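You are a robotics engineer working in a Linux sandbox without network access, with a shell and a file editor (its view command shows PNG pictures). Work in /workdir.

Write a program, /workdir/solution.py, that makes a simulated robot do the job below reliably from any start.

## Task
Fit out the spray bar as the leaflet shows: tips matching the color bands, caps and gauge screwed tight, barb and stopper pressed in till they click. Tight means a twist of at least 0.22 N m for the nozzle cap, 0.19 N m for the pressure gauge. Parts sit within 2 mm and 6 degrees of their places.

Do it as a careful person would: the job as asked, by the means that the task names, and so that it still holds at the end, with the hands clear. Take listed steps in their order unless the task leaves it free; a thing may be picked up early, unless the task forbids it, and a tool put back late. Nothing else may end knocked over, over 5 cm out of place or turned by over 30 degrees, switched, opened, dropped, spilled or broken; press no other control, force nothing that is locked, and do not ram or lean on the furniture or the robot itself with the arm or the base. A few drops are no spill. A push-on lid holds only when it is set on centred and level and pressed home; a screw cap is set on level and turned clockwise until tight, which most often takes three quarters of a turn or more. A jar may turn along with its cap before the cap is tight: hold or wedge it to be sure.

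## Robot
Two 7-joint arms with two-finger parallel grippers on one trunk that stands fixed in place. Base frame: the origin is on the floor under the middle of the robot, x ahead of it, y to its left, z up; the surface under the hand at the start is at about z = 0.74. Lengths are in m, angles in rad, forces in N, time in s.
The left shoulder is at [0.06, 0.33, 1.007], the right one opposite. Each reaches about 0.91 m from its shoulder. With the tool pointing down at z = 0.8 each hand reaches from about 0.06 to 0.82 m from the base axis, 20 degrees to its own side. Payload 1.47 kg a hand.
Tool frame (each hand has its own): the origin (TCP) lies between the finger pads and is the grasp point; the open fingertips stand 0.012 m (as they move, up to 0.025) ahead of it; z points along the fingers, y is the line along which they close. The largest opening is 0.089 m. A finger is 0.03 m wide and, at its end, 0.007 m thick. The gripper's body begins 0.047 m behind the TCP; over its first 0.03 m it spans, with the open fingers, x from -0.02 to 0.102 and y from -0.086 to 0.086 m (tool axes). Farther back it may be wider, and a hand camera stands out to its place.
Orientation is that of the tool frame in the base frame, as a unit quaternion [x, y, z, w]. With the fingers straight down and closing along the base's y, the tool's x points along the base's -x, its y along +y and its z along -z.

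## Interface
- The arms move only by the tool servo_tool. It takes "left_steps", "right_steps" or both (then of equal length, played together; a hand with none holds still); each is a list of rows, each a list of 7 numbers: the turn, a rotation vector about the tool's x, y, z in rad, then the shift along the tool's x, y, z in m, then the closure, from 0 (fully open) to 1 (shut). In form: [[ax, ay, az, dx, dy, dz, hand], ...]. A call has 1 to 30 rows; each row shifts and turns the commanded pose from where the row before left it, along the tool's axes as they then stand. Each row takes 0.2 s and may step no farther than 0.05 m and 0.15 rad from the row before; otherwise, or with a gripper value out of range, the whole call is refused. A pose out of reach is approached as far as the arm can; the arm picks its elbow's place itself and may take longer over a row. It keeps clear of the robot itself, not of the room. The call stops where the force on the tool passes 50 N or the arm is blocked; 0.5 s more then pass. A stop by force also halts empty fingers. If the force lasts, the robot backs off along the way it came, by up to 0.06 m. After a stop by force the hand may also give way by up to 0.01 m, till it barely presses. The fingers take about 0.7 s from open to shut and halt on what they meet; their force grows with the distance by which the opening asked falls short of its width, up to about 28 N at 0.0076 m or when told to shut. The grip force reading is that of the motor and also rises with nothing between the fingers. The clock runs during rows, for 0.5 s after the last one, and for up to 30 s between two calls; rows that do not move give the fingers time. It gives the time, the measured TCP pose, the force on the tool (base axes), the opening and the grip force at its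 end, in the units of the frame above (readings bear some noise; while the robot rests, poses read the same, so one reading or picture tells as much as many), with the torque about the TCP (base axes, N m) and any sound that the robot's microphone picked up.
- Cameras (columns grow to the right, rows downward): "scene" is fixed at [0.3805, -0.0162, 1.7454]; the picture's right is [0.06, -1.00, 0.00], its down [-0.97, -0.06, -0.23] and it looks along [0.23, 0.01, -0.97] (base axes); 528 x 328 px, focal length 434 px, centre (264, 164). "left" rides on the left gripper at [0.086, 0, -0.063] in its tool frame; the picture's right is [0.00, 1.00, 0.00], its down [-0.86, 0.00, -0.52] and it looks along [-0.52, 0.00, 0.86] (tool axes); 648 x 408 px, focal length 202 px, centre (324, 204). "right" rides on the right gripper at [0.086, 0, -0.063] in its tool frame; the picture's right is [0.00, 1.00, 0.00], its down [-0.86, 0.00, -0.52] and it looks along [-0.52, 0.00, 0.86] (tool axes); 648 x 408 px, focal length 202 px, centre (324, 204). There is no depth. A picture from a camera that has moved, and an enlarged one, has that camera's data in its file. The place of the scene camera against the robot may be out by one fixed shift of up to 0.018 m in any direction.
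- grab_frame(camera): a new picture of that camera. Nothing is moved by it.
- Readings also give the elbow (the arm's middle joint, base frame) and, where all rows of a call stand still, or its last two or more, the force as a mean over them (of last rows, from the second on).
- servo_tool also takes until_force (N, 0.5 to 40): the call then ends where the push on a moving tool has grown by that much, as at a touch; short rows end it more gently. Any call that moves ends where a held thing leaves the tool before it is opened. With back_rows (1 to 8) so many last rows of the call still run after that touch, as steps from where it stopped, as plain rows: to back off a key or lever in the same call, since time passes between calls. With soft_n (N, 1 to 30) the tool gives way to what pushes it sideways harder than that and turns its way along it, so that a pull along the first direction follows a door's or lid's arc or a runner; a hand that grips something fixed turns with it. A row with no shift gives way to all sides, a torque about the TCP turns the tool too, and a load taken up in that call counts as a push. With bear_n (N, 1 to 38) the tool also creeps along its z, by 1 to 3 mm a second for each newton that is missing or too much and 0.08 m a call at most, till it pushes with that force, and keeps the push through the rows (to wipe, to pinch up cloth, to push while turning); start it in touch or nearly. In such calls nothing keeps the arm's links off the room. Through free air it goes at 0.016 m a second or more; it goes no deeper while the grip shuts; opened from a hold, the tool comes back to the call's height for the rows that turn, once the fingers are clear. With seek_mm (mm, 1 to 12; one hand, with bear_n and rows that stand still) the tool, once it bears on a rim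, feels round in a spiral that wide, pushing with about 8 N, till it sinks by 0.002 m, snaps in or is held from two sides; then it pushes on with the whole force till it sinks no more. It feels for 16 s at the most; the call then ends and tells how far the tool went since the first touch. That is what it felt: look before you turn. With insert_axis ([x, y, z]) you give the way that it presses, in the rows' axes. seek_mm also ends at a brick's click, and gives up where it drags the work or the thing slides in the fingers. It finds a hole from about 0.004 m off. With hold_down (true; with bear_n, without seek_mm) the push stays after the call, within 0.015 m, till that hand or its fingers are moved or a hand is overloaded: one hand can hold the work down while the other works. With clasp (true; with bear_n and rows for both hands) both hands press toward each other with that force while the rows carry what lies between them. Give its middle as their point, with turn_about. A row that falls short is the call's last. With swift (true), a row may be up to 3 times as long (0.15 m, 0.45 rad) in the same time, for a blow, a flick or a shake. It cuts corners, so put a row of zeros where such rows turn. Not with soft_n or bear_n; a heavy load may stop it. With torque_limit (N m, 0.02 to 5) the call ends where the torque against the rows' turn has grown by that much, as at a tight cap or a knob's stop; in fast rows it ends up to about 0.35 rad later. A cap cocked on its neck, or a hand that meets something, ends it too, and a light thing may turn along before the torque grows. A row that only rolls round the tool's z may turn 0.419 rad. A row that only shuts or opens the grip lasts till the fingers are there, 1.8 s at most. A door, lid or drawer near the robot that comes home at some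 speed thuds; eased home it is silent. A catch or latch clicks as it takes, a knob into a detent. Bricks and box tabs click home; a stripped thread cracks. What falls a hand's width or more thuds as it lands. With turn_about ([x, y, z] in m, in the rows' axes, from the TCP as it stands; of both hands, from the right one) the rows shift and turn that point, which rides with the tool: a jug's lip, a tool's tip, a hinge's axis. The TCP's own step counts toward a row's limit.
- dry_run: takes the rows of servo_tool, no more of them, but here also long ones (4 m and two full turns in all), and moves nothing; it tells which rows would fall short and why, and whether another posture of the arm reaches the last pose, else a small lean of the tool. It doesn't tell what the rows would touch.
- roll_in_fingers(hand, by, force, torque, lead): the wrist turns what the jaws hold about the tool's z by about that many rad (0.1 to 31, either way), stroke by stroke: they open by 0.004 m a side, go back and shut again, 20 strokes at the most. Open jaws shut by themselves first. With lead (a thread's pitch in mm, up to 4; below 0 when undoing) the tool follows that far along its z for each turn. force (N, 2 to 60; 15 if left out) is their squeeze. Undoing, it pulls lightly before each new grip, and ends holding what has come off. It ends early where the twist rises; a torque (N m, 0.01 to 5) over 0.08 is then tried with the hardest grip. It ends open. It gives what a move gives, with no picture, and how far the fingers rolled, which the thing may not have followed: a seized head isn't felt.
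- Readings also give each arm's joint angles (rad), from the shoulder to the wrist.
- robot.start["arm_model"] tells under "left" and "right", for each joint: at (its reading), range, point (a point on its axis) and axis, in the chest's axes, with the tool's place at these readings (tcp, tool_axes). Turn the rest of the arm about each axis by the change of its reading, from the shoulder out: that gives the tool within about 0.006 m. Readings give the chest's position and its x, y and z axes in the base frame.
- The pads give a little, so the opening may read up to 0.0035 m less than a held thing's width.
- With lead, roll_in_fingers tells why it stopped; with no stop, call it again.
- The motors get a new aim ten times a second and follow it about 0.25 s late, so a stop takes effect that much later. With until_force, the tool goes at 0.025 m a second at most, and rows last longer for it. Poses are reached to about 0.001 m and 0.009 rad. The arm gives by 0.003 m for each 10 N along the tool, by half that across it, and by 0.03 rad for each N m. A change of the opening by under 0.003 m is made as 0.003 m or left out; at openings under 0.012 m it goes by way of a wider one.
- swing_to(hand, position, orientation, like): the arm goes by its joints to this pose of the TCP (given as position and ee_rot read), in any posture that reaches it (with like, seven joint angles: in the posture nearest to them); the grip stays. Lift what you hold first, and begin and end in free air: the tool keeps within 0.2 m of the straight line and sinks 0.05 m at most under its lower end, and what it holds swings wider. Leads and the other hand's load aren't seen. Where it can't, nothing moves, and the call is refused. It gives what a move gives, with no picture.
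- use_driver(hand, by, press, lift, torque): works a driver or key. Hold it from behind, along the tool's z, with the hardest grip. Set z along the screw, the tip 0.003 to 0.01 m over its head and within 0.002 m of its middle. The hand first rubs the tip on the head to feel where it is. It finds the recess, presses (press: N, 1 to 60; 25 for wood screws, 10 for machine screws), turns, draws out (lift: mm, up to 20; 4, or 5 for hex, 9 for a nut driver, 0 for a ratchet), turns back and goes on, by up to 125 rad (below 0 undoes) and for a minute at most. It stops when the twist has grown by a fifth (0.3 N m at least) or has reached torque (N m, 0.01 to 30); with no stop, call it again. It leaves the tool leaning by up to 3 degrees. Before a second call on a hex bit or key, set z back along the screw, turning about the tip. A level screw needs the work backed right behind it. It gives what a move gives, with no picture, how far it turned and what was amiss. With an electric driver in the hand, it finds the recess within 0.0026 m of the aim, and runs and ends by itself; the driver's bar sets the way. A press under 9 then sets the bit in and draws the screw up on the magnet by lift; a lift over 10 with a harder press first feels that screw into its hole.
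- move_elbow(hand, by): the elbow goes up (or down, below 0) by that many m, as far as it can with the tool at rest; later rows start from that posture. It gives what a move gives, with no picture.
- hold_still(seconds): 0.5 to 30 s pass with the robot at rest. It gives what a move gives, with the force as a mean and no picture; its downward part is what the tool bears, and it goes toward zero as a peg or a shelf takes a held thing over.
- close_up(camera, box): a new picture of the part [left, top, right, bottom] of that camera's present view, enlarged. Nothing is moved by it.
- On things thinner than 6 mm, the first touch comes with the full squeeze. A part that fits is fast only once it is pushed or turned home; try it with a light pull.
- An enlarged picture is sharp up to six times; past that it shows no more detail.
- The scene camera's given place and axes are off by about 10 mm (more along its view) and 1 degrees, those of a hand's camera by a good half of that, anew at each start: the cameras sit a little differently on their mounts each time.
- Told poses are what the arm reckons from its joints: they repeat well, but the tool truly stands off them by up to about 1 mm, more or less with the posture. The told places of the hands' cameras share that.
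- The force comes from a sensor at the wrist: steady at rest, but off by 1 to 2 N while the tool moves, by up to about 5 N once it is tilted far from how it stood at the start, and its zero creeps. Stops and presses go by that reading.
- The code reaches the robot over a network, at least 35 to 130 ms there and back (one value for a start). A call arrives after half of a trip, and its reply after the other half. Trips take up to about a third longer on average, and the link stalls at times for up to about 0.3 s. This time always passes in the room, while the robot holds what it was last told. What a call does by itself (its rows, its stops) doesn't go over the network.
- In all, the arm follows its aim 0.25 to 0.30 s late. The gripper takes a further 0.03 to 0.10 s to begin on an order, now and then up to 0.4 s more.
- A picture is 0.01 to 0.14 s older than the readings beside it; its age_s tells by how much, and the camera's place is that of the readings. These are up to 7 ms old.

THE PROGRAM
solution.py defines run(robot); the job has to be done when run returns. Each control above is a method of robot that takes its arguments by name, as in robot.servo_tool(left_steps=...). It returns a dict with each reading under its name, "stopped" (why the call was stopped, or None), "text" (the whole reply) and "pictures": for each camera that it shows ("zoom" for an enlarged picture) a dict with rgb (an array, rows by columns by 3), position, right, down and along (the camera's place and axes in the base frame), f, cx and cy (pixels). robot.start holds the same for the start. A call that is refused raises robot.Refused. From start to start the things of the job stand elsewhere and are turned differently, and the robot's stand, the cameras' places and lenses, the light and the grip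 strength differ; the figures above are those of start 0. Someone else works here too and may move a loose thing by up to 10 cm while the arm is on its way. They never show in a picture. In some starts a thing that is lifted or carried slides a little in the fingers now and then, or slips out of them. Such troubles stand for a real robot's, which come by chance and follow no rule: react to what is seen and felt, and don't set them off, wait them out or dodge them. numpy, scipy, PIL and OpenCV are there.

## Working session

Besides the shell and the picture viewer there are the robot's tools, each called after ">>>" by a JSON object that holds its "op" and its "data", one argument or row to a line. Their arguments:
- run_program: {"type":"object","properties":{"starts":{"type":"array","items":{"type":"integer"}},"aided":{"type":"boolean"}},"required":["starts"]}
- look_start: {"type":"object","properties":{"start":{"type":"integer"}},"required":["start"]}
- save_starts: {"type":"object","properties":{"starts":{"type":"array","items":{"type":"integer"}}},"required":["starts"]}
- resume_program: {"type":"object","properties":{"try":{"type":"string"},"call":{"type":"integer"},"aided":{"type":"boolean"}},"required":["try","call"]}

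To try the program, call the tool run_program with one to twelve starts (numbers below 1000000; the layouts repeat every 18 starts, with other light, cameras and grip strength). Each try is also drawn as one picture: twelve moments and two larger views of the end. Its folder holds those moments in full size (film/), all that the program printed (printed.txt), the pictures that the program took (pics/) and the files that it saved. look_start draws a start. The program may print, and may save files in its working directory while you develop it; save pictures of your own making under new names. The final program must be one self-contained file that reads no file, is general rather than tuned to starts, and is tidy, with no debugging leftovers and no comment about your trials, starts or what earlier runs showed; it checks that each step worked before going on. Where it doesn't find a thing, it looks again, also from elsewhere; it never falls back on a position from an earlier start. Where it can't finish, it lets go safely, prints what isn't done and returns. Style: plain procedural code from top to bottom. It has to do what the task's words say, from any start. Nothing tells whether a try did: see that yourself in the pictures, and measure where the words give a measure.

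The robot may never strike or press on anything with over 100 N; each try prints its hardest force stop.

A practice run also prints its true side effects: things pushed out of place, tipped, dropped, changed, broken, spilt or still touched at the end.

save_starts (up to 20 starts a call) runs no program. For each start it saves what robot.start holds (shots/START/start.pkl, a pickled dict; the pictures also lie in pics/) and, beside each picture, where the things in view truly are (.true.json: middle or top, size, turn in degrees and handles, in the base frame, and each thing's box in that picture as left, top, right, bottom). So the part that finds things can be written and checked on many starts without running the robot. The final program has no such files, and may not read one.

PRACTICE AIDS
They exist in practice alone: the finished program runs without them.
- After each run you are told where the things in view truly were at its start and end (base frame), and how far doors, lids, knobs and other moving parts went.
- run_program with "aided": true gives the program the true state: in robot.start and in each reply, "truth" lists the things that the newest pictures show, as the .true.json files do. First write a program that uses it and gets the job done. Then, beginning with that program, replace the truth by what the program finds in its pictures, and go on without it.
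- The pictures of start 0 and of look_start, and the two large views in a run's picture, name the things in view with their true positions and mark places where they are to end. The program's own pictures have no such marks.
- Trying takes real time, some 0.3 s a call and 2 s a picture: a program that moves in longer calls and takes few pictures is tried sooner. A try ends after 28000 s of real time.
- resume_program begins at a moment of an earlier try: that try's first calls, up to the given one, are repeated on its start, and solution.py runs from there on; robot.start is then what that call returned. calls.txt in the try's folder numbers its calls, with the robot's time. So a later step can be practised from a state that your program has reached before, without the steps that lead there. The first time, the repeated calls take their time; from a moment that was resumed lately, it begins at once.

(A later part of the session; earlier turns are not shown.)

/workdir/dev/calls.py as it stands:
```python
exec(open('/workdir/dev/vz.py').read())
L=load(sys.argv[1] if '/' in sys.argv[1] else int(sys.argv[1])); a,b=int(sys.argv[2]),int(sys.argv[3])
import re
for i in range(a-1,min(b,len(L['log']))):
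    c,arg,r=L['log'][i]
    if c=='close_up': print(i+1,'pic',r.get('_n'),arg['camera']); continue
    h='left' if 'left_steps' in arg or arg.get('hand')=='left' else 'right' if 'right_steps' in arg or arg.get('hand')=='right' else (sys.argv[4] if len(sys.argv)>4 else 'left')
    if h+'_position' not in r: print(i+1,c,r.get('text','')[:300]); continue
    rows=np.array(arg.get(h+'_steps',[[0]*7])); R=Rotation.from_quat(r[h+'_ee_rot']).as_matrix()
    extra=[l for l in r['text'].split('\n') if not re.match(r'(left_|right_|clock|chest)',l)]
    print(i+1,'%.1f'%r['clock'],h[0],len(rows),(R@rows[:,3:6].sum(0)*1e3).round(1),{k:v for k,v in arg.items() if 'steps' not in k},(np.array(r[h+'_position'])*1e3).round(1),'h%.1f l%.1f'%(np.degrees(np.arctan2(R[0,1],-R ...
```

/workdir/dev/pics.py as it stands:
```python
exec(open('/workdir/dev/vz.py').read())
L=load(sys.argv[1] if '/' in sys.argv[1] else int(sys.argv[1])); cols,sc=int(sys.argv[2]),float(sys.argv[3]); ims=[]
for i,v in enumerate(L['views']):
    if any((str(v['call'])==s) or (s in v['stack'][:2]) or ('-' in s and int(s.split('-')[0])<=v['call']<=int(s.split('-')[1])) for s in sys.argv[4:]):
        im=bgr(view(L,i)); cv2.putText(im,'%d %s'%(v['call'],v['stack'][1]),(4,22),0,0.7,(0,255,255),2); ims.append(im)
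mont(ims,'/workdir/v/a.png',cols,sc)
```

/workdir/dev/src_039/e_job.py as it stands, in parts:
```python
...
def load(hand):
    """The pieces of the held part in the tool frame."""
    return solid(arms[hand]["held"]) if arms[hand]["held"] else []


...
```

View /workdir/v/a.png

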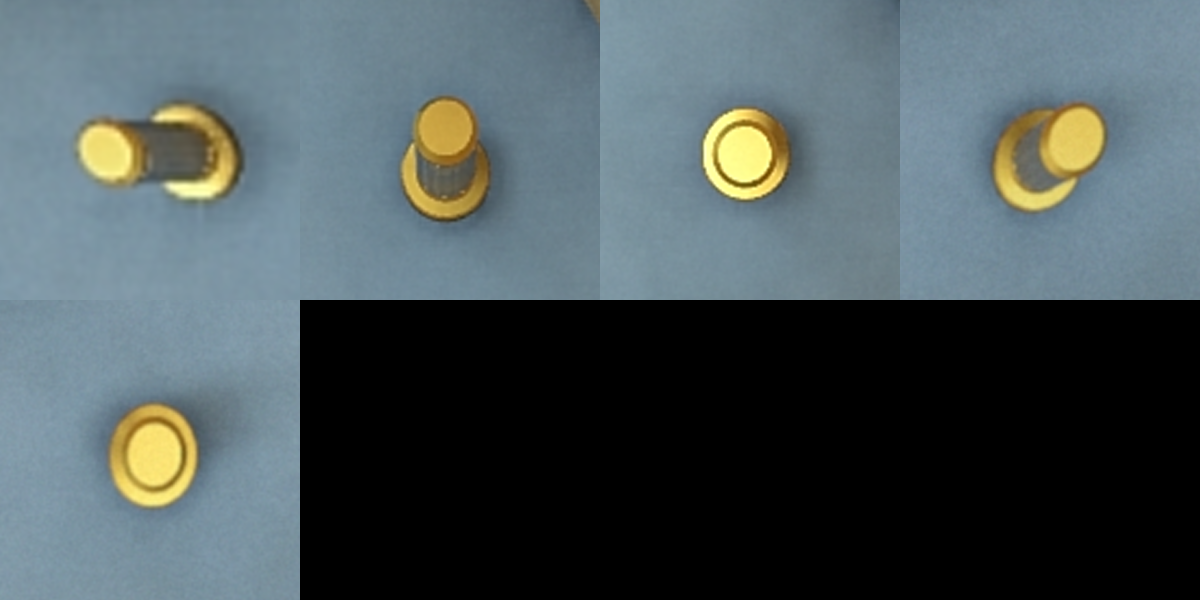

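```bash
cd /workdir; grep -n "TROUBLE" runs/039_start{88,89,90,94,95,96,98}/notes.txt | cut -c1-170; echo; awk '$2>=1005 && $2<=1060' runs/039_start88/notes.txt | cut -c1-190; echo; awk '$2>=895 && $2<=960' runs/039_start90/notes.txt | cut -c1-190; grep -n "force" runs/039_start90/calls.txt | head
```

```text
runs/039_start88/notes.txt:273:1527 1032 TROUBLE the stopper does not go into its port [0.8, -0.3, 0.8]
runs/039_start89/notes.txt:156: 913 634 TROUBLE the left arm stopped on its way: stopped in row 5 (left hand): the held thing left the tool; the commanded pose is now the
runs/039_start89/notes.txt:212:1387 921 TROUBLE the right arm stopped on its way: stopped in row 6 (right hand): the held thing left the tool; the commanded pose is now t
runs/039_start90/notes.txt:167: 950 704 TROUBLE the cap is not where it was seen [0.5, 0.0, 0.8]
runs/039_start90/notes.txt:208:1310 921 TROUBLE the left hand met something on its way down [0.5, 0.0, 0.8]
runs/039_start90/notes.txt:209:1321 927 TROUBLE safe the left hand met something on its way down
runs/039_start90/notes.txt:210:1329 932 TROUBLE safe the left hand met something on its way down
runs/039_start90/notes.txt:211:1335 935 TROUBLE safe the left arm stopped on its way: stopped in row 4 (left hand): the force on the tool passed its limit at 50 N (the re
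runs/039_start94/notes.txt:107: 630 454 TROUBLE the jaws did not shut on the blue tip [0.7, -0.1, 0.8]
runs/039_start95/notes.txt:36: 251 173 TROUBLE the jaws did not shut on the strainer [0.7, 0.2, 0.8]
runs/039_start96/notes.txt:218:1317 889 TROUBLE not in its port: barb
runs/039_start98/notes.txt:16: 126 98 TROUBLE the strainer is not where it was seen [0.6, -0.1, 0.8]

1438 1007 feed [0.0, 0.0] True 4.7 2.41 [0.3, 0.1] [0.2, -0.4, -0.5]
1440 1008 bear 10.0 {} 1.9 [0.0, 0.0, -0.1] [-6.1, 0.1, 9.9] 23.6  
1442 1009 bear 2.0 {'soft_n': 3.0} 1.8 [-0.3, 0.1, 0.0] [1.6, -0.9, 1.8] 23.6  
1442 1009 sought 4.69 2.41 [0.0, 0.0]
1459 1010 bear 10.0 {'seek_mm': 4} 16.9 [1.5, 0.6, 0.1] [-14.9, -2.2, 11.1] 23.6  
1461 1011 bear 2.0 {'soft_n': 3.0} 1.8 [0.7, 0.3, 0.2] [-1.9, -3.3, 1.9] 23.6  
1461 1011 sought 4.49 2.61 [0.7, 0.3]
1464 1014 feed [3.0, 0.0] True 3.41 3.71 [0.4, 0.4] [-0.1, -1.8, -0.8]
1466 1015 bear 10.0 {} 2.0 [-1.5, 0.5, -1.2] [-6.5, -1.0, 10.0] 23.6  
1467 1016 bear 2.0 {'soft_n': 3.0} 1.7 [-1.5, 0.4, -1.1] [1.3, -0.9, 1.8] 23.6  
1467 1016 sought 4.3 2.81 [0.5, 0.6]
1484 1017 bear 10.0 {'seek_mm': 4} 17.2 [-0.6, -1.3, -0.7] [-2.9, 4.3, 8.0] 23.6  
1486 1018 bear 2.0 {'soft_n': 3.0} 1.8 [-0.6, -1.2, -0.6] [2.5, 1.9, 2.2] 23.6  
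1486 1018 sought 4.9 2.21 [0.1, -0.3]
1490 1021 feed [-1.5, 2.6] True 4.39 2.71 [0.1, 0.0] [5.8, 0.7, -2.2]
1492 1022 bear 10.0 {} 2.0 [0.8, -1.6, -0.4] [0.1, 0.6, 10.4] 23.6  
1493 1023 bear 2.0 {'soft_n': 3.0} 1.7 [1.0, -1.6, -0.4] [3.6, 0.5, 2.0] 23.6  
1493 1023 sought 4.5 2.61 [0.0, -0.1]
1510 1024 bear 10.0 {'seek_mm': 4} 17.0 [-0.7, 0.8, -0.4] [4.2, -4.7, 4.2] 23.6  
1512 1025 bear 2.0 {'soft_n': 3.0} 1.7 [-0.5, 0.8, -0.4] [2.2, -2.7, 2.4] 23.6  
1512 1025 sought 4.88 2.21 [0.2, 0.3]
1515 1028 feed [-1.5, -2.6] True 4.6 2.51 [-0.1, 0.2] [5.1, -1.2, -2.5]
1517 1029 bear 10.0 {} 1.9 [0.9, 1.9, -0.4] [-0.2, -1.2, 9.4] 23.6  
1519 1030 bear 2.0 {'soft_n': 3.0} 1.8 [1.1, 1.8, -0.3] [2.2, -1.6, 2.7] 23.6  
1519 1030 sought 4.61 2.51 [-0.1, 0.2]
1526 1031 bear 10.0 {'seek_mm': 4} 6.7 [0.3, -0.4, 0.0] [-0.3, -0.4, 2.2] 23.6  stopped in row 7 (right hand): it sank and bears again, or is held from two sides; the com
1527 1032 bear 2.0 {'soft_n': 3.0} 1.7 [0.3, -0.4, 0.0] [0.4, -0.4, 2.1] 23.6  
1527 1032 sought 4.61 2.51 [0.0, 0.0]
1527 1032 TROUBLE the stopper does not go into its port [0.8, -0.3, 0.8]
1540 1039 held stopper [-0.2, 0.2] 0.44 slid [-1.4, 0.2, -1.6] 1.77 0.56 23.6
1544 1041 set [-0.2, -0.1, 0.7] [0.8, -0.3, 0.0]
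1553 1049 close [('stopper', 0.7)]
1553 1049 PLAN stopper [529.0, -28.5] 0  right 0.52 [-10.0, 30.0, 0.0, 30.0] 7.5 0.0 1.0
1557 1054 hover stopper [0.2, 0.3, 0.0] 0.9
1562 1056 down False [-0.3, -0.1, 0.0] [0.2, -0.2, -0.9]
1564 1058 shut 23.6 27.7 [0.2, -0.1, -0.1]

1253 897 turn 1019.84 -4.1 10.8 [-2.3, -2.5, -0.7] 0.02 False 
1264 903 pull [66.0]
1265 904 turn 1079.46 -3.7 10.4 [-0.6, -1.7, -1.6] 0.34 True 
1268 906 PLAN barb [662.5, -57.1] 97 relay left 6.52 [-20.0, 25.0, 9.6, 25.0] 0.0 0.0 0.0
1297 912 hover barb [0.7, -0.1, 0.0] 0.78
1302 914 down False [-0.5, 0.0, 0.0] [-0.6, -0.9, -1.9]
1304 916 shut 27.7 27.8 [-5.9, -4.5, -0.8]
1310 921 TROUBLE the left hand met something on its way down [0.5, 0.0, 0.8]
1321 927 TROUBLE safe the left hand met something on its way down
1329 932 TROUBLE safe the left hand met something on its way down
1335 935 TROUBLE safe the left arm stopped on its way: stopped in row 4 (left hand): the force on the tool passed its limit at 50 N (the readings are from after the stop); the commanded pose
1346 944 sits barb [-1.4, -0.3, -0.4] 0.5
```

```bash
cd /workdir; awk '$2>=855 && $2<=990' runs/039_start96/notes.txt | cut -c1-190; echo;  awk '$2>=440 && $2<=470' runs/039_start94/notes.txt | cut -c1-190; echo;  awk '$2>=160 && $2<=190' runs/039_start95/notes.txt | cut -c1-190
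```

```text
1284 861 close [('barb', 0.75)]
1284 861 PLAN barb [528.5, -0.6] 0  left 0.95 [-10.0, 30.0, -10.0, 30.0] 26.37 0.0 1.0
1288 866 hover barb [0.5, 0.0, 0.0] 0.97
1292 868 down False [0.0, 0.1, 0.0] [1.3, 1.7, 0.1]
1294 870 shut 17.2 27.6 [1.9, 1.2, 1.9]
1302 876 held barb [0.2, 0.1] 0.52 slid [-1.0, 0.0, -1.0] 3.41 0.51 17.2
1302 877 port inlet [0.7, 0.1] 0.73
1307 880 feed [0.0, 0.0] True 1.8 25.35 [-0.1, 0.2] [0.2, 1.5, 0.5]
1309 881 bear 10.0 {} 2.0 [-0.3, 0.2, -10.6] [-3.9, 2.4, 9.4] 17.2  
1311 882 bear 2.0 {'soft_n': 3.0} 1.8 [-0.7, 0.6, -10.6] [1.3, 1.0, 2.7] 17.2  
1311 882 sought 12.4 14.75 [-0.4, 0.2]
1317 889 sits barb [-1.1, 1.4, -0.4] 0.51
1317 889 TROUBLE not in its port: barb
1324 897 sits barb [-1.1, 1.3, -0.4] 0.5
1380 937 close [('barb', 0.73)]
1380 937 PLAN barb [620.4, 169.7] 97 relay left 8.62 [-67.5, 38.0, -35.0, 38.0] 49.6 -20.0 0.74
1400 942 hover barb [0.5, 0.0, 0.0] 0.82
1406 944 down False [-0.7, 0.5, -0.4] [0.7, -0.4, 0.0]
1408 946 shut 17.2 27.7 [0.5, 0.0, 0.0]
1418 952 set [0.7, 0.1, -0.1] [1.4, 0.5, 0.3]
1424 955 gate [-35.0, 38.0] [2.3, 0.3, -1.6, 2.3, 0.7, 0.3, -0.4]
1430 961 close [('barb', 0.79)]
1430 961 PLAN barb [452.3, 3.8] 97  left 3.22 [-38.6, -32.0, -10.0, 65.0] 28.44 -20.0 1.0
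1434 966 hover barb [0.4, -0.5, 0.0] 0.89
1441 968 down False [0.7, -0.5, 0.1] [0.4, 1.0, -0.5]
1443 970 shut 17.2 27.8 [1.0, 1.0, 1.8]
1452 976 held barb [0.7, 0.0] 0.87 slid [0.3, 0.0, 0.1] 0.43 0.96 17.2
1452 977 port inlet [-0.7, -0.1] 0.89
1462 982 feed [0.0, 0.0] True 8.63 19.86 [0.0, 0.2] [2.4, 2.1, -0.7]
1466 985 gate [-10.0, 64.7] [0.0, 0.5, 0.1, 2.1, 0.0, -0.6, -0.1]
1472 990 sits barb [-0.4, 0.0, 2.2] 0.93

 617 443 sits yellow tip [-0.3, 0.1, 2.6] 0.85
 617 443 PLAN blue tip [657.7, -94.6] 0  left 1.78 [-40.0, 40.0, -30.0, 40.0] 5.54 -4.0 0.71
 622 448 hover blue tip [0.6, 1.3, 0.0] 0.97
 628 451 down False [-0.2, 0.5, 0.3] [0.1, 0.6, -1.0]
 630 454 shut 0.0 23.1 [0.0, 0.6, -0.8]
 630 454 TROUBLE the jaws did not shut on the blue tip [0.7, -0.1, 0.8]
 638 462 sits blue tip [0.2, 0.7, -0.1] 0.0

 225 163 close [('strainer', 0.62)]
 225 163 PLAN strainer [727.5, 152.3] 0 relay left 2.39 [0.0, 5.0, -30.0, 5.0] 18.5 12.0 1.0
 242 168 hover strainer [0.7, -0.3, 0.0] 0.92
 249 171 down False [0.2, -0.2, -0.1] [-0.1, 0.1, 0.0]
 251 173 shut 0.0 20.6 [-0.1, 0.1, 0.2]
 251 173 TROUBLE the jaws did not shut on the strainer [0.7, 0.2, 0.8]
 265 182 sits strainer [-0.4, 0.1, 0.0] 0.23
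```

```bash
cd /workdir; python3 dev/calls.py runs/039_start90 912 945 left | cut -c1-220; awk '$2>=944' runs/039_start90/notes.txt | cut -c1-170 | head -30; python3 dev/pics.py runs/039_start90 3 0.6 905-985
```

```text
912 pic 114 left
913 1298.5 l 5 [ 33.1 -11.8   0.2] {} [647.  -51.1 812.8] h-20.0 l25.3 F [-0.4, -0.9, -1.5] Tz 0.04 w56.3 0.2 left joints allow a turn about the tool's z of: [4.014, -3.316]
914 1301.7 l 13 [  0.5  -0.1 -44.9] {'until_force': 4.0} [646.9 -51.3 767.3] h-20.0 l25.3 F [-0.6, -0.9, -1.9] Tz 0.05 w56.3 0.1 left joints allow a turn about the tool's z of: [4.014, -3.491]
915 1302.5 l 1 [ 0.5 -0.   0. ] {} [647.4 -51.6 768.5] h-20.5 l24.8 F [-0.5, -0.7, -1.9] Tz 0.03 w56.3 0.0 left joints allow a turn about the tool's z of: [4.014, -3.491]
916 1303.6 l 1 [0. 0. 0.] {} [641.9 -57.2 768.3] h-21.3 l24.8 F [-5.9, -4.5, -0.8] Tz -0.22 w27.7 27.8 left joints allow a turn about the tool's z of: [4.014, -3.491]
917 1305.4 l 6 [ 0.2  0.1 19.5] {} [644.5 -53.4 784.9] h-20.6 l24.6 F [-4.3, -1.9, -3.1] Tz -0.08 w29.7 27.8 left joints allow a turn about the tool's z of: [4.014, -3.491]
918 dry_run every row is in reach
919 1309.2 l 16 [-139.8   11.4   12.2] {} [515.3  -1.7 799.9] h9.5 l25.3 F [-0.4, -0.8, -1.5] Tz 0.02 w16.0 27.5 left joints allow a turn about the tool's z of: [4.712, -2.793]
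920 dry_run every row is in reach
921 1310.5 l 2 [-1.9 -1.  -7.6] {'until_force': 6.0} [514.3  -2.5 799.4] h10.1 l25.3 F [-0.1, -1.2, -2.2] Tz 0.05 w16.0 27.9 left joints allow a turn about the tool's z of: [4.712, -2.793] stopped in row 2 (left hand): t
922 1312.1 l 1 [0. 0. 0.] {'seconds': 1.0} [514.7  -2.2 799.5] h10.1 l25.3 F [-0.1, -1.1, -2.2] Tz 0.05 w16.0 28.0 
923 1316.9 l 21 [-0.  0. 20.] {'until_force': 9.0} [514.5  -1.4 819. ] h10.1 l25.3 F [-0.1, -1.4, -2.3] Tz 0.06 w16.0 27.6 left joints allow a turn about the tool's z of: [4.538, -2.793]
924 dry_run every row is in reach
925 1319.9 l 12 [ -2.6   8.3 -20.7] {} [508.    5.1 799. ] h-35.3 l25.2 F [-0.4, -0.6, -2.0] Tz 0.03 w16.0 28.0 left joints allow a turn about the tool's z of: [4.014, -4.014]
926 dry_run every row is in reach
927 1321.1 l 2 [ 0.6 -0.6 -5.4] {'until_force': 6.0} [509.1   4.7 798.6] h-35.2 l25.2 F [-0.6, -0.5, -1.4] Tz 0.05 w16.0 27.7 left joints allow a turn about the tool's z of: [4.014, -4.014] stopped in row 2 (left hand): 
928 1325.9 l 21 [ 0.  0. 20.] {'until_force': 9.0} [508.3   5.  817.7] h-35.2 l25.2 F [-0.5, -1.0, -2.1] Tz 0.05 w16.0 27.9 left joints allow a turn about the tool's z of: [4.014, -3.84]
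929 dry_run every row is in reach
930 1328.2 l 8 [-78.5   5.8 -19.7] {} [429.6   7.1 798.8] h-40.2 l25.2 F [-0.6, -1.2, -2.0] Tz 0.06 w16.0 27.9 left joints allow a turn about the tool's z of: [4.189, -4.014]
931 dry_run every row is in reach
932 1329.2 l 1 [ 0.6 -0.4 -4.8] {'until_force': 6.0} [430.    7.1 798.7] h-40.2 l25.2 F [-0.4, -0.3, -1.7] Tz 0.03 w16.0 28.2 left joints allow a turn about the tool's z of: [4.189, -4.014] stopped in row 1 (left hand): 
933 1333.9 l 21 [ 0.  0. 20.] {'until_force': 9.0} [429.5   7.3 817.8] h-40.2 l25.2 F [-0.7, -0.9, -1.9] Tz 0.05 w16.0 28.0 left joints allow a turn about the tool's z of: [4.014, -4.014]
934 dry_run every row is in reach
935 1335.3 l 13 [151.3  22.4 -20.9] {} [437.3   9.2 798.9] h-39.7 l24.9 F [-1.2, -0.4, -1.0] Tz 0.09 w16.0 28.0 left joints allow a turn about the tool's z of: [4.014, -4.014] stops so far: 1, the hardest at 50 N stopped
936 1336.2 l 16 [ -0.1  -0.1 -58.9] {'until_force': 3.0} [437.4  10.  798.7] h-39.5 l24.8 F [-1.1, 0.1, -0.8] Tz 0.05 w16.0 28.3 left joints allow a turn about the tool's z of: [4.014, -4.014] stops so far: 1, the hardes
937 1337.2 l 1 [0. 0. 0.] {} [437.4   9.9 798.6] h-39.5 l24.8 F [-0.9, -0.6, -1.6] Tz 0.05 w21.6 0.3 left joints allow a turn about the tool's z of: [4.014, -4.014] stops so far: 1, the hardest at 50 N
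938 1338.8 l 5 [ 0.1  0.1 30. ] {} [437.8   9.6 828.7] h-39.5 l24.8 F [-0.7, -0.6, -1.7] Tz 0.04 w21.6 0.1 left joints allow a turn about the tool's z of: [4.014, -4.014] stops so far: 1, the hardest at 50 N
939 1341.2 l 9 [ -0.3  -1.  171.3] {} [ 436.5    8.9 1000.5] h-39.6 l24.7 F [-0.4, -0.7, -2.0] Tz 0.03 w21.6 0.1 left joints allow a turn about the tool's z of: [3.142, -3.84] stops so far: 1, the hardest at 50 N
940 1343.1 l 1 [0. 0. 0.] {'hand': 'left', 'position': [0.5967688470180177, 0.2710152149198808, 1.0], 'like': [0.10944947191493588, 0.1, 0.0, 1.8, 0.0, 1.0, np.float64(-0.5886822288827958)], 'orientation': [0.90767337119
941 1344.8 l 6 [ 70.4  -8.1 -89.7] {} [667.1 262.3 911. ] h-40.1 l30.1 F [-0.6, -0.5, -1.4] Tz 0.03 w21.6 0.1 left joints allow a turn about the tool's z of: [1.92, -4.363] stops so far: 1, the hardest at 50 N
942 dry_run every row is in reach
943 1346.5 l 5 [ -0.1   0.6 -20.2] {'until_force': 6.0} [666.8 263.3 889.9] h-39.8 l30.2 F [-0.6, -0.9, -1.9] Tz 0.06 w21.6 0.0 left joints allow a turn about the tool's z of: [2.967, -4.538] stops so far: 1, the hardest
944 pic 115 left
945 1348.4 l 6 [-70.4   7.8 109.3] {} [596.4 271.7 998.3] h-39.8 l30.2 F [-0.3, -1.0, -2.3] Tz 0.05 w21.6 0.1 left joints allow a turn about the tool's z of: [1.92, -4.014] stops so far: 1, the hardest at 50 N
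1346 944 sits barb [-1.4, -0.3, -0.4] 0.5
1410 985 close [('barb', 0.71)]
1410 985 PLAN barb [427.8, -46.2] 97  left 3.4 [-16.1, -32.0, -10.0, 65.0] 28.44 -20.0 1.0
1414 990 hover barb [0.3, 0.0, 0.0] 0.85
1422 994 down False [-0.2, -0.1, -0.3] [-0.4, -0.9, -1.1]
1423 996 shut 17.6 28.1 [-0.3, -0.8, -1.2]
1433 1002 held barb [0.7, -0.1] 0.94 slid [0.4, 0.0, 0.3] 0.35 0.97 17.6
1433 1003 port inlet [0.0, -0.3] 0.93
1440 1006 feed [0.0, 0.0] False 12.07 15.98 [0.6, -0.3] [-0.5, -0.8, -2.0]
1445 1009 gate [-10.0, 64.7] [0.5, 0.5, -0.5, 2.1, -0.4, -0.6, 0.5]
1451 1014 sits barb [0.0, -1.0, 1.8] 0.91
1461 1022 bear 25.0 {'soft_n': 3.0} 3.0 [-0.4, 0.4, -1.4] [-3.7, -1.3, 23.3] 0.0 snap 
1463 1023 bear 2.0 {'soft_n': 3.0} 2.1 [-2.1, 0.3, -1.2] [2.6, -1.6, 2.0] 0.0  
1463 1023 tamp 2.62 1.22 [-2.2, 0.3] [-10.0, 30.0] snap
1472 1031 close [('stopper', 0.82)]
1472 1031 PLAN stopper [347.5, -137.6] 90 relay left 4.45 [299.1, 60.0, 30.0, -30.0] 0.5 16.0 1.0
1482 1036 hover stopper [0.4, 0.3, 0.0] 0.92
1487 1038 down False [-0.4, -0.5, -0.9] [-1.4, -1.0, -2.1]
1489 1040 shut 24.1 27.8 [-1.2, -1.2, -2.1]
1502 1046 set [0.5, 0.3, 1.1] [-0.9, -0.9, -0.5]
1521 1058 close [('stopper', 0.69)]
1521 1058 PLAN stopper [530.2, -0.8] 0  right 0.37 [60.0, 30.0, 10.0, 30.0] 7.5 0.0 1.0
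1526 1063 hover stopper [0.5, 0.2, 0.0] 0.9
1530 1065 down False [-0.2, 0.0, -0.6] [-0.7, 0.5, -0.4]
1532 1067 shut 23.5 28.3 [-0.8, 0.7, -0.3]
1539 1073 held stopper [0.5, 0.1] 0.51 slid [-0.9, 0.0, -1.8] 1.79 0.55 23.5
1539 1074 port flush port [-0.2, -0.6] 0.79
1547 1079 feed [0.0, 0.0] True 7.7 0.41 [0.0, -0.5] [0.3, 0.3, 0.3]
1553 1086 sits stopper [0.1, -1.0, -0.5] 0.89
1563 1094 bear 25.0 {'soft_n': 3.0} 3.0 [-0.2, 0.3, -1.3] [-3.1, -0.8, 24.8] 0.0 snap 
```

View /workdir/v/a.png

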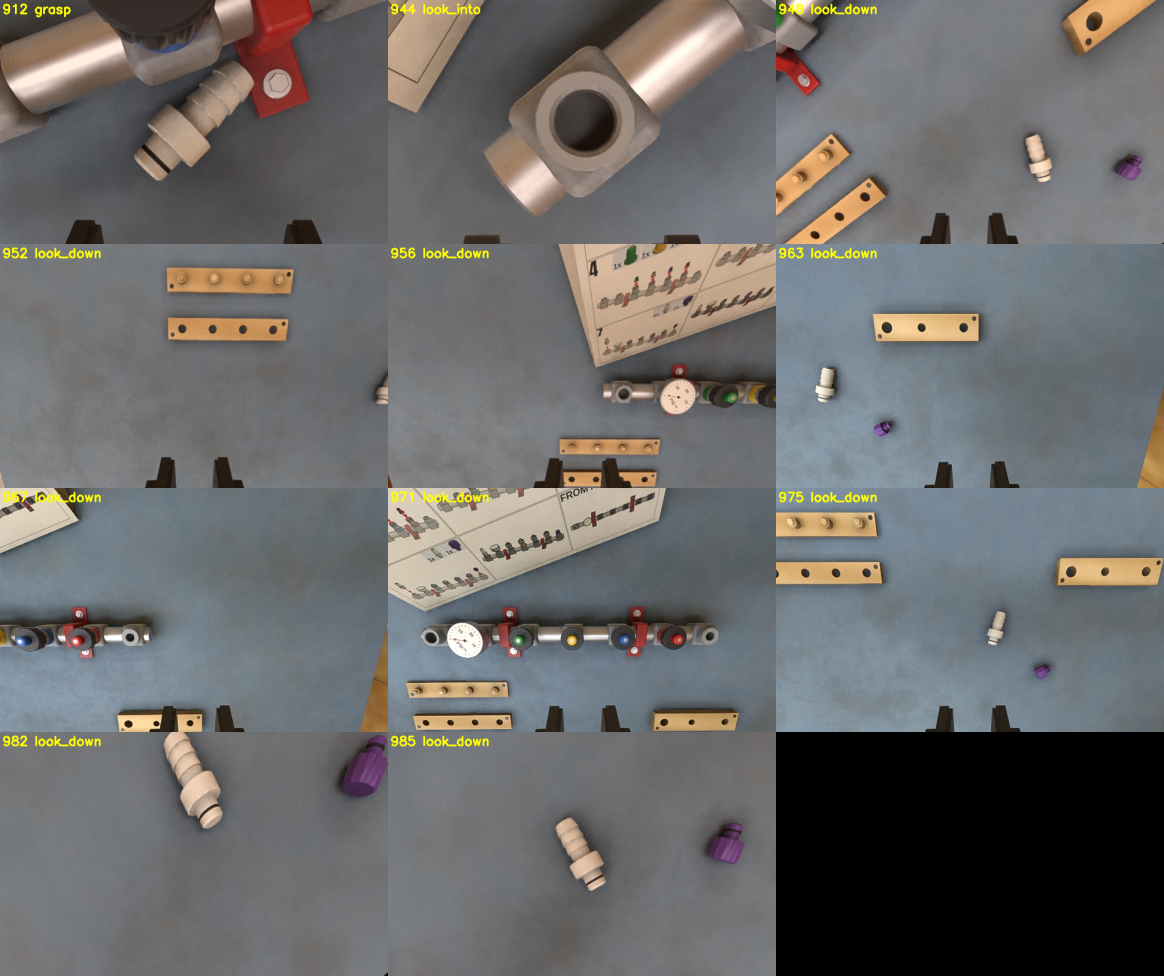

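```bash
cd /workdir; grep -h -B3 "feed" runs/03[169]_*/notes.txt | awk '/held/{k=$4; m=$7; s=$0} /feed \[0.0, 0.0\]/{ if(k=="barb"||k=="stopper") print k, m, $6, $7, $8}' | sort -k1,1 -k4,4n | awk '{printf "%s %s %s %s | ", substr($1,1,1),$2,substr($3,1,1),$4} END{print ""}'; python3 dev/calls.py runs/039_start96 868 886 left | cut -c1-150; python3 dev/pics.py runs/039_start96 3 0.66 860-940
```

```text
b 0.47 T -1.11 | b 0.86 T 0.3 | b 0.89 T 0.47 | b 0.49 T 0.9 | b 0.93 T 1.32 | b 0.93 T 1.65 | b 0.5 T 1.7 | b 0.54 T 1.7 | b 0.52 T 1.8 | b 0.54 T 1.8 | b 0.96 T 1.85 | b 0.91 T 1.89 | b 0.87 T 2.16 | b 0.92 T 2.34 | b 0.48 T 2.4 | b 0.04 T 7.65 | b 0.87 T 8.63 | b 0.97 T 11.18 | b 0.98 T 11.53 | b 0.86 F 11.62 | b 0.51 T 11.8 | b 0.52 T 11.8 | b 0.93 T 11.85 | b 0.9 F 11.89 | b 0.5 F 12.0 | b 0.54 T 12.0 | b 0.84 F 12.07 | b 0.94 F 12.07 | b 0.9 F 12.29 | b 0.52 F 12.39 | b 0.52 F 12.4 | b 0.53 T 12.4 | b 0.95 F 12.72 | b 0.82 F 13.21 | s 0.65 T 0.56 | s 0.66 T 0.81 | s 0.61 T 0.9 | s 0.55 T 1.2 | s 0.56 T 1.2 | s 0.67 T 1.36 | s 0.53 T 2.0 | s 0.5 T 2.09 | s 0.53 T 2.4 | s 0.57 T 2.4 | s 0.54 T 3.0 | s 0.43 T 3.26 | s 0.64 T 4.03 | s 0.51 T 4.7 | s 0.52 T 5.6 | s 0.43 T 5.8 | s 0.57 T 6.0 | s 0.48 T 6.1 | s 0.51 T 6.1 | s 0.46 T 6.2 | s 0.48 T 6.29 | s 0.6 T 6.3 | s 0.61 T 6.3 | s 0.6 T 6.4 | s 0.61 T 6.5 | s 0.5 T 6.7 | s 0.45 T 6.8 | s 0.54 T 6.8 | s 0.67 T 6.89 | s 0.67 T 7.08 | s 0.57 T 7.4 | s 0.51 T 7.7 | s 0.67 T 7.76 | s 0.56 T 8.0 | 
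868 1292.5 l 11 [ -0.1   0.1 -35.4] {'until_force': 4.0} [ 5.29e+02 -5.00e-01  7.95e+02] h-9.7 l29.9 F [1.3, 1.7, 0.1] Tz -0.14 w24.4 0.1 left joints 
869 1293.3 l 1 [ 0.  -0.1  0. ] {} [ 5.289e+02 -6.000e-01  7.949e+02] h-9.8 l29.9 F [1.4, 1.7, 0.1] Tz -0.14 w24.4 0.0 left joints allow a turn about 
870 1294.4 l 1 [0. 0. 0.] {} [ 5.293e+02 -6.000e-01  7.958e+02] h-10.2 l30.0 F [1.9, 1.2, 1.9] Tz -0.12 w17.2 27.6 left joints allow a turn about the 
871 1296.2 l 6 [ 0.1 -0.  20.1] {} [ 5.287e+02 -8.000e-01  8.150e+02] h-10.3 l29.9 F [1.2, 1.8, -0.3] Tz -0.15 w17.2 28.0 left joints allow a turn abo
872 dry_run every row is in reach
873 1301.1 l 21 [127.2 244.   50. ] {} [657.9 242.5 866.4] h-9.7 l30.3 F [1.2, 1.2, -0.1] Tz -0.09 w17.2 28.0 left joints allow a turn about the tool'
874 dry_run every row is in reach
875 1302.0 l 1 [-0.2 -0.2 -1.2] {'until_force': 6.0} [657.9 242.3 865.6] h-9.8 l30.3 F [1.4, 1.2, 0.0] Tz -0.1 w17.2 28.1 left joints allow a turn abo
876 pic 104 left
877 pic 105 left
878 1304.2 l 6 [43.1 -7.5 -0.1] {} [701.2 234.6 865.6] h-10.3 l29.9 F [1.4, 1.5, -0.3] Tz -0.12 w17.2 27.8 left joints allow a turn about the tool's z
879 1305.0 l 1 [-0.3  0.3 -0.3] {} [700.8 234.7 865.6] h-10.3 l29.9 F [1.4, 1.5, -0.3] Tz -0.13 w17.2 27.8 left joints allow a turn about the tool's z
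880 1307.4 l 19 [  0.1   0.  -22.6] {'until_force': 4.0} [700.5 235.5 855.4] h-9.7 l30.3 F [0.2, 1.5, 0.5] Tz -0.13 w17.2 28.0 left joints allow a tur
881 1309.4 l 7 [0. 0. 0.] {'bear_n': 10.0, 'insert_axis': [-0.5040367693447486, -0.0040552659968545735, 0.8636726752457806]} [700.5 235.1 844.8] h-9.8
882 1311.2 l 6 [0. 0. 0.] {'bear_n': 2.0, 'insert_axis': [-0.5038623528811945, -0.001611521378150696, 0.863782456610387], 'soft_n': 3.0} [700.1 235.5 
883 1312.2 l 1 [0. 0. 0.] {} [699.1 235.5 843.6] h-9.9 l30.7 F [1.4, 1.4, 0.1] Tz -0.12 w25.2 17.4 left joints allow a turn about the tool's z of: [3.
884 1313.8 l 5 [-0.1 -0.1 30. ] {} [699.9 235.5 874.1] h-10.3 l30.3 F [1.2, 1.5, -0.6] Tz -0.14 w25.2 17.2 left joints allow a turn about the tool's z
885 dry_run every row is in reach
886 1315.8 l 6 [-41.6   7.2  16. ] {} [657.4 242.3 889.9] h-10.3 l30.2 F [1.6, 1.4, 0.0] Tz -0.13 w25.2 16.9 left joints allow a turn about the tool's
```

View /workdir/v/a.png

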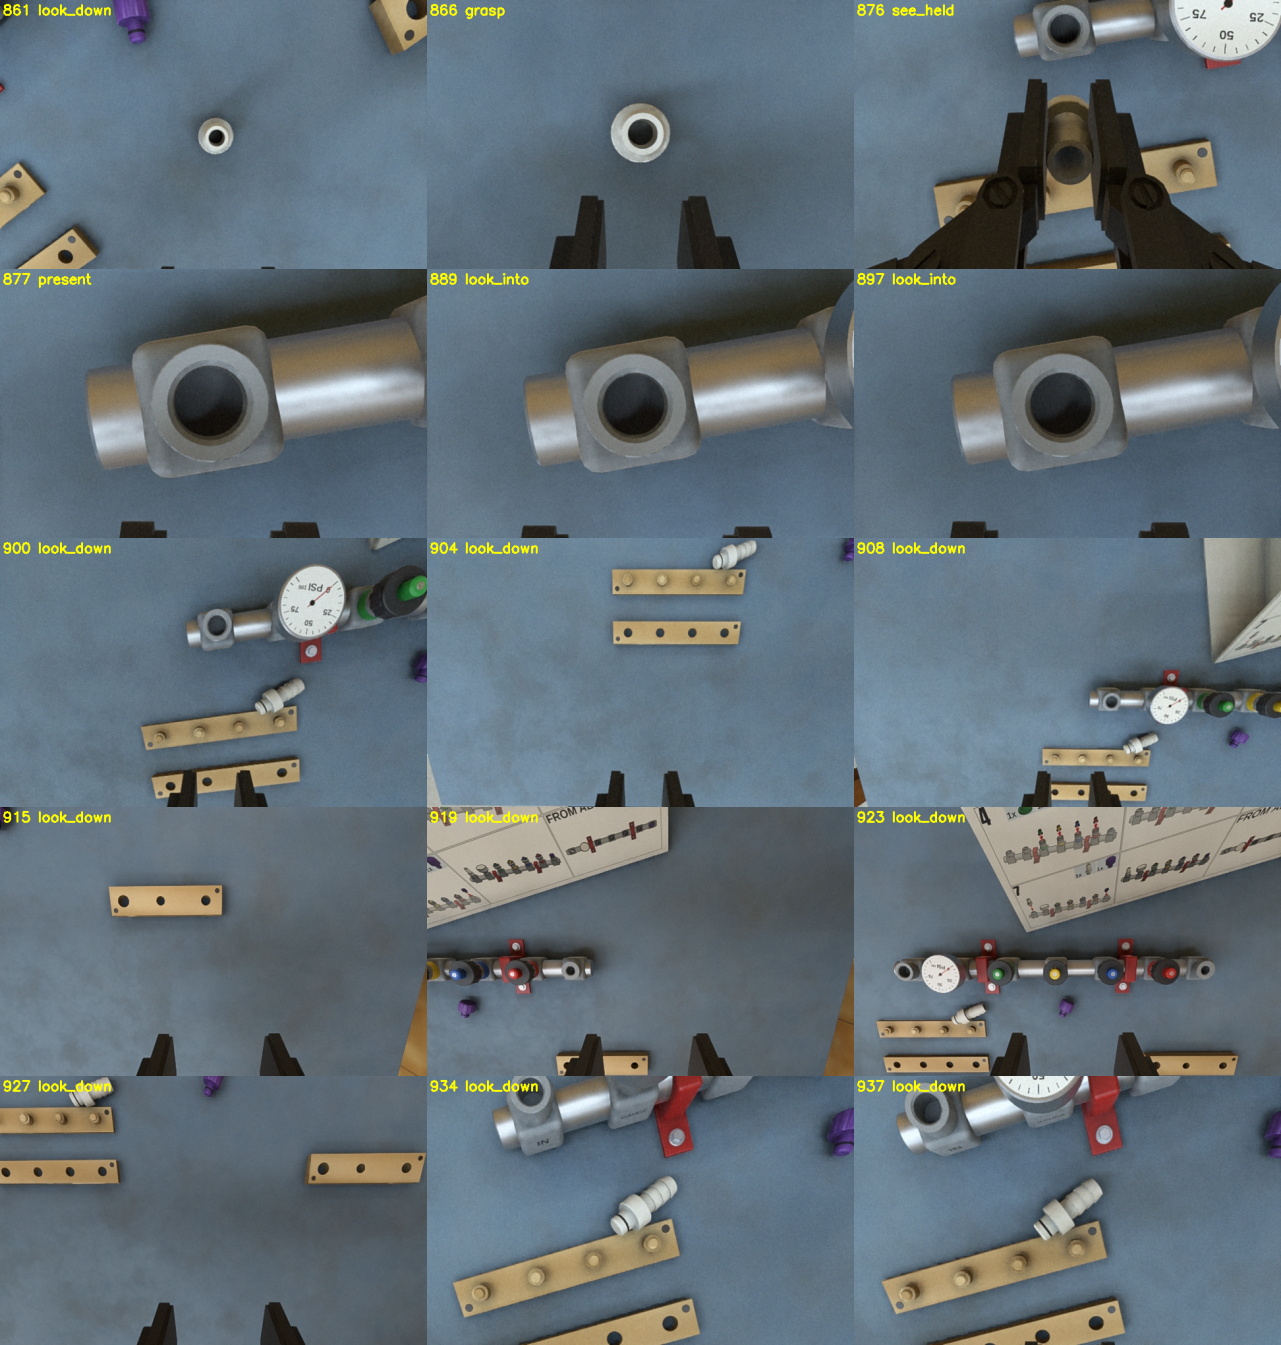

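```bash
cd /workdir; cat > /tmp/t.py <<'EOF'
import sys,glob,pickle,numpy as np
out=[]
for d in sorted(glob.glob('runs/03[69]_*')):
    L=pickle.load(open(d+'/log.pkl','rb'))['log']
    prev={}
    for i,(c,a,r) in enumerate(L):
        for h in ('left','right'):
            if c=='servo_tool' and h+'_steps' in a and len(a[h+'_steps'])==1 and not any(a[h+'_steps'][0][:6]) and h in prev:
                gap=88.8*(1-a[h+'_steps'][0][6])
                if gap>prev[h]+4 and gap<80: out.append((r[h+'_gripper_width']*1e3-gap,d,i+1,gap,r[h+'_grasp_force']))
            if h+'_gripper_width' in r: prev[h]=r[h+'_gripper_width']*1e3
e=np.array([o[0] for o in out]); print(len(e),np.percentile(e,[0,1,50,99,100]).round(2))
for o in sorted(out)[-8:]: print(o)
EOF
python3 /tmp/t.py; grep -h -A7 "feed \[0.0, 0.0\] True \(4.03\|3.26\|3.0\) " runs/03[169]_*/notes.txt | cut -c1-130 | head -60
```

```text
1189 [-0.9 -0.6  0.   0.6  2. ]
(0.7000000000000028, 'runs/039_start88', 554, 42.099999999999994, 0.1)
(0.8000000000000043, 'runs/036_start82', 672, 42.099999999999994, 0.1)
(0.8000000000000043, 'runs/036_start83', 799, 57.599999999999994, 0.0)
(0.8000000000000043, 'runs/036_start83', 827, 57.599999999999994, 0.1)
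(0.8000000000000043, 'runs/039_start92', 313, 24.399999999999995, 0.1)
(1.3000000000000043, 'runs/039_start90', 296, 23.899999999999995, 16.2)
(1.500000000000007, 'runs/036_start80', 341, 24.099999999999994, 16.7)
(2.0, 'runs/039_start96', 883, 23.2, 17.4)
1571 1126 feed [0.0, 0.0] True 3.0 8.4 [1.0, 0.2] [-0.3, 0.7, 0.6]
1573 1127 bear 10.0 {} 2.0 [0.9, 0.2, -0.1] [-5.5, 0.7, 9.8] 23.5  
1575 1128 bear 2.0 {'soft_n': 3.0} 1.8 [0.5, 0.2, 0.0] [-0.1, 0.4, 2.3] 23.5  
1575 1128 sought 2.99 8.4 [0.6, 0.2]
1581 1129 bear 10.0 {'seek_mm': 4} 6.6 [-4.2, -0.2, -6.6] [1.5, 1.0, 1.3] 23.5  stopped in row 7 (right hand): it sank and bears a
1583 1130 bear 2.0 {'soft_n': 3.0} 1.9 [-4.2, -0.3, -6.5] [0.9, 0.9, 1.1] 23.5  
1583 1130 sought 9.51 1.9 [-4.0, 0.1]
1588 1137 sits stopper [0.0, 0.0, -0.3] 0.88
--
1494 1044 feed [0.0, 0.0] True 3.26 8.43 [0.2, 0.4] [1.1, -0.2, 0.4]
1496 1045 bear 10.0 {} 1.9 [-0.4, 0.2, 0.0] [-3.4, 0.7, 10.4] 24.0  
1498 1046 bear 2.0 {'soft_n': 3.0} 1.8 [-0.8, 0.0, -0.3] [1.1, 0.2, 2.2] 24.0  
1498 1046 sought 3.55 8.13 [-0.4, 0.1]
1505 1047 bear 10.0 {'seek_mm': 4} 7.0 [-4.0, -0.6, -5.7] [2.8, 0.2, 1.7] 23.6  stopped in row 7 (right hand): it sank and bears a
1507 1048 bear 2.0 {'soft_n': 3.0} 1.8 [-4.0, -0.6, -5.7] [2.2, 0.0, 1.1] 23.6  
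1507 1048 sought 9.25 2.42 [-4.5, 0.2]
1518 1056 sits stopper [-0.4, 0.0, 0.4] 0.89
--
 694 517 feed [0.0, 0.0] True 3.0 2.99 [0.2, -0.2] [1.0, 1.3, 0.9]
 698 524 sits blue tip [0.1, 0.3, 3.1] 0.99
 708 531 close [('red tip', 0.75)]
 708 531 PLAN red tip [396.7, -13.0] 0  left 2.13 [-130.0, 30.0, -40.0, 30.0] 5.55 0.0 0.71
 714 536 hover red tip [0.8, 0.6, 0.0] 0.93
 719 538 down False [0.1, 0.0, 0.5] [0.2, 2.6, 0.4]
 721 540 shut 12.8 28.4 [0.2, 2.2, 0.8]
 729 546 held red tip [0.6, 0.0] 0.72 slid [0.5, 0.1, -0.7] -0.63 0.74 12.8
--
 521 419 feed [0.0, 0.0] True 3.0 1.7 [-0.2, 0.1] [0.2, 0.5, 0.7]
 526 426 sits yellow tip [-0.2, -0.2, 3.8] 0.9
 526 426 PLAN blue tip [661.8, -124.1] 0  right 3.9 [10.0, 20.0, 10.0, 20.0] 5.55 -10.0 0.29
 531 431 hover blue tip [0.7, 0.1, 0.0] 0.86
 537 434 down False [-1.2, -0.4, 0.5] [-0.4, 0.2, 0.2]
 540 436 shut 12.7 27.9 [0.3, 0.4, 2.0]
 546 442 held blue tip [-0.2, 0.0] 0.67 slid [-0.3, 0.0, -0.1] 0.7 0.65 12.7
 546 443 port nozzle [-0.2, 0.0] 0.98
--
1449 954 feed [0.0, 0.0] True 4.03 8.36 [0.8, 0.0] [0.3, 0.3, 1.3]
1451 955 bear 10.0 {} 2.0 [1.4, -0.1, -0.5] [-1.2, -0.2, 9.5] 23.9  
1453 956 bear 2.0 {'soft_n': 3.0} 1.9 [1.0, -0.3, -0.3] [2.5, 0.7, 3.8] 23.9  
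1453 956 sought 4.23 8.06 [1.2, -0.1]
1462 957 bear 10.0 {'seek_mm': 4} 8.8 [1.4, 5.5, 0.0] [0.8, 0.4, 3.0] 23.9  stopped in row 7 (right hand): it sank and bears again
1464 958 bear 2.0 {'soft_n': 3.0} 1.8 [2.3, 5.6, 0.0] [0.5, 0.4, 1.2] 23.9  
1464 958 sought 4.12 8.06 [3.7, 5.2]
1468 961 feed [3.0, 0.0] True 5.75 6.56 [3.6, 0.6] [0.9, 0.6, 1.2]
--
 701 463 feed [0.0, 0.0] True 3.0 2.11 [-0.2, -0.2] [-0.7, -0.5, 0.6]
 707 470 sits yellow tip [-0.1, -0.3, 1.9] 0.79
 715 477 close [('blue tip', 0.89)]
 715 477 PLAN blue tip [620.0, -92.8] 0  right 1.32 [20.0, 30.0, 20.0, 30.0] 5.55 0.0 0.71
 719 482 hover blue tip [0.1, -0.1, 0.0] 0.92
 724 484 down False [0.2, 0.3, 0.3] [-0.9, -0.4, 0.2]
 726 486 shut 12.8 28.0 [-0.7, -0.3, 0.0]
 732 492 held blue tip [0.1, 0.0] 0.71 slid [0.0, 0.0, -0.4] -0.4 0.68 12.8
--
 564 450 feed [0.0, 0.0] True 3.0 1.79 [0.1, -0.3] [-0.3, -0.1, 1.5]
 570 457 sits green tip [0.0, 0.1, 4.4] 0.97
 586 467 close [('yellow tip', 0.89)]
 586 467 PLAN yellow tip [535.6, 361.2] 0  left 2.0 [-80.0, 30.0, -30.0, 30.0] 5.55 0.0 0.71
 593 472 hover yellow tip [0.1, 0.1, 0.0] 0.9
 600 475 down False [-0.6, 0.0, 0.0] [0.1, 0.8, 0.5]
```

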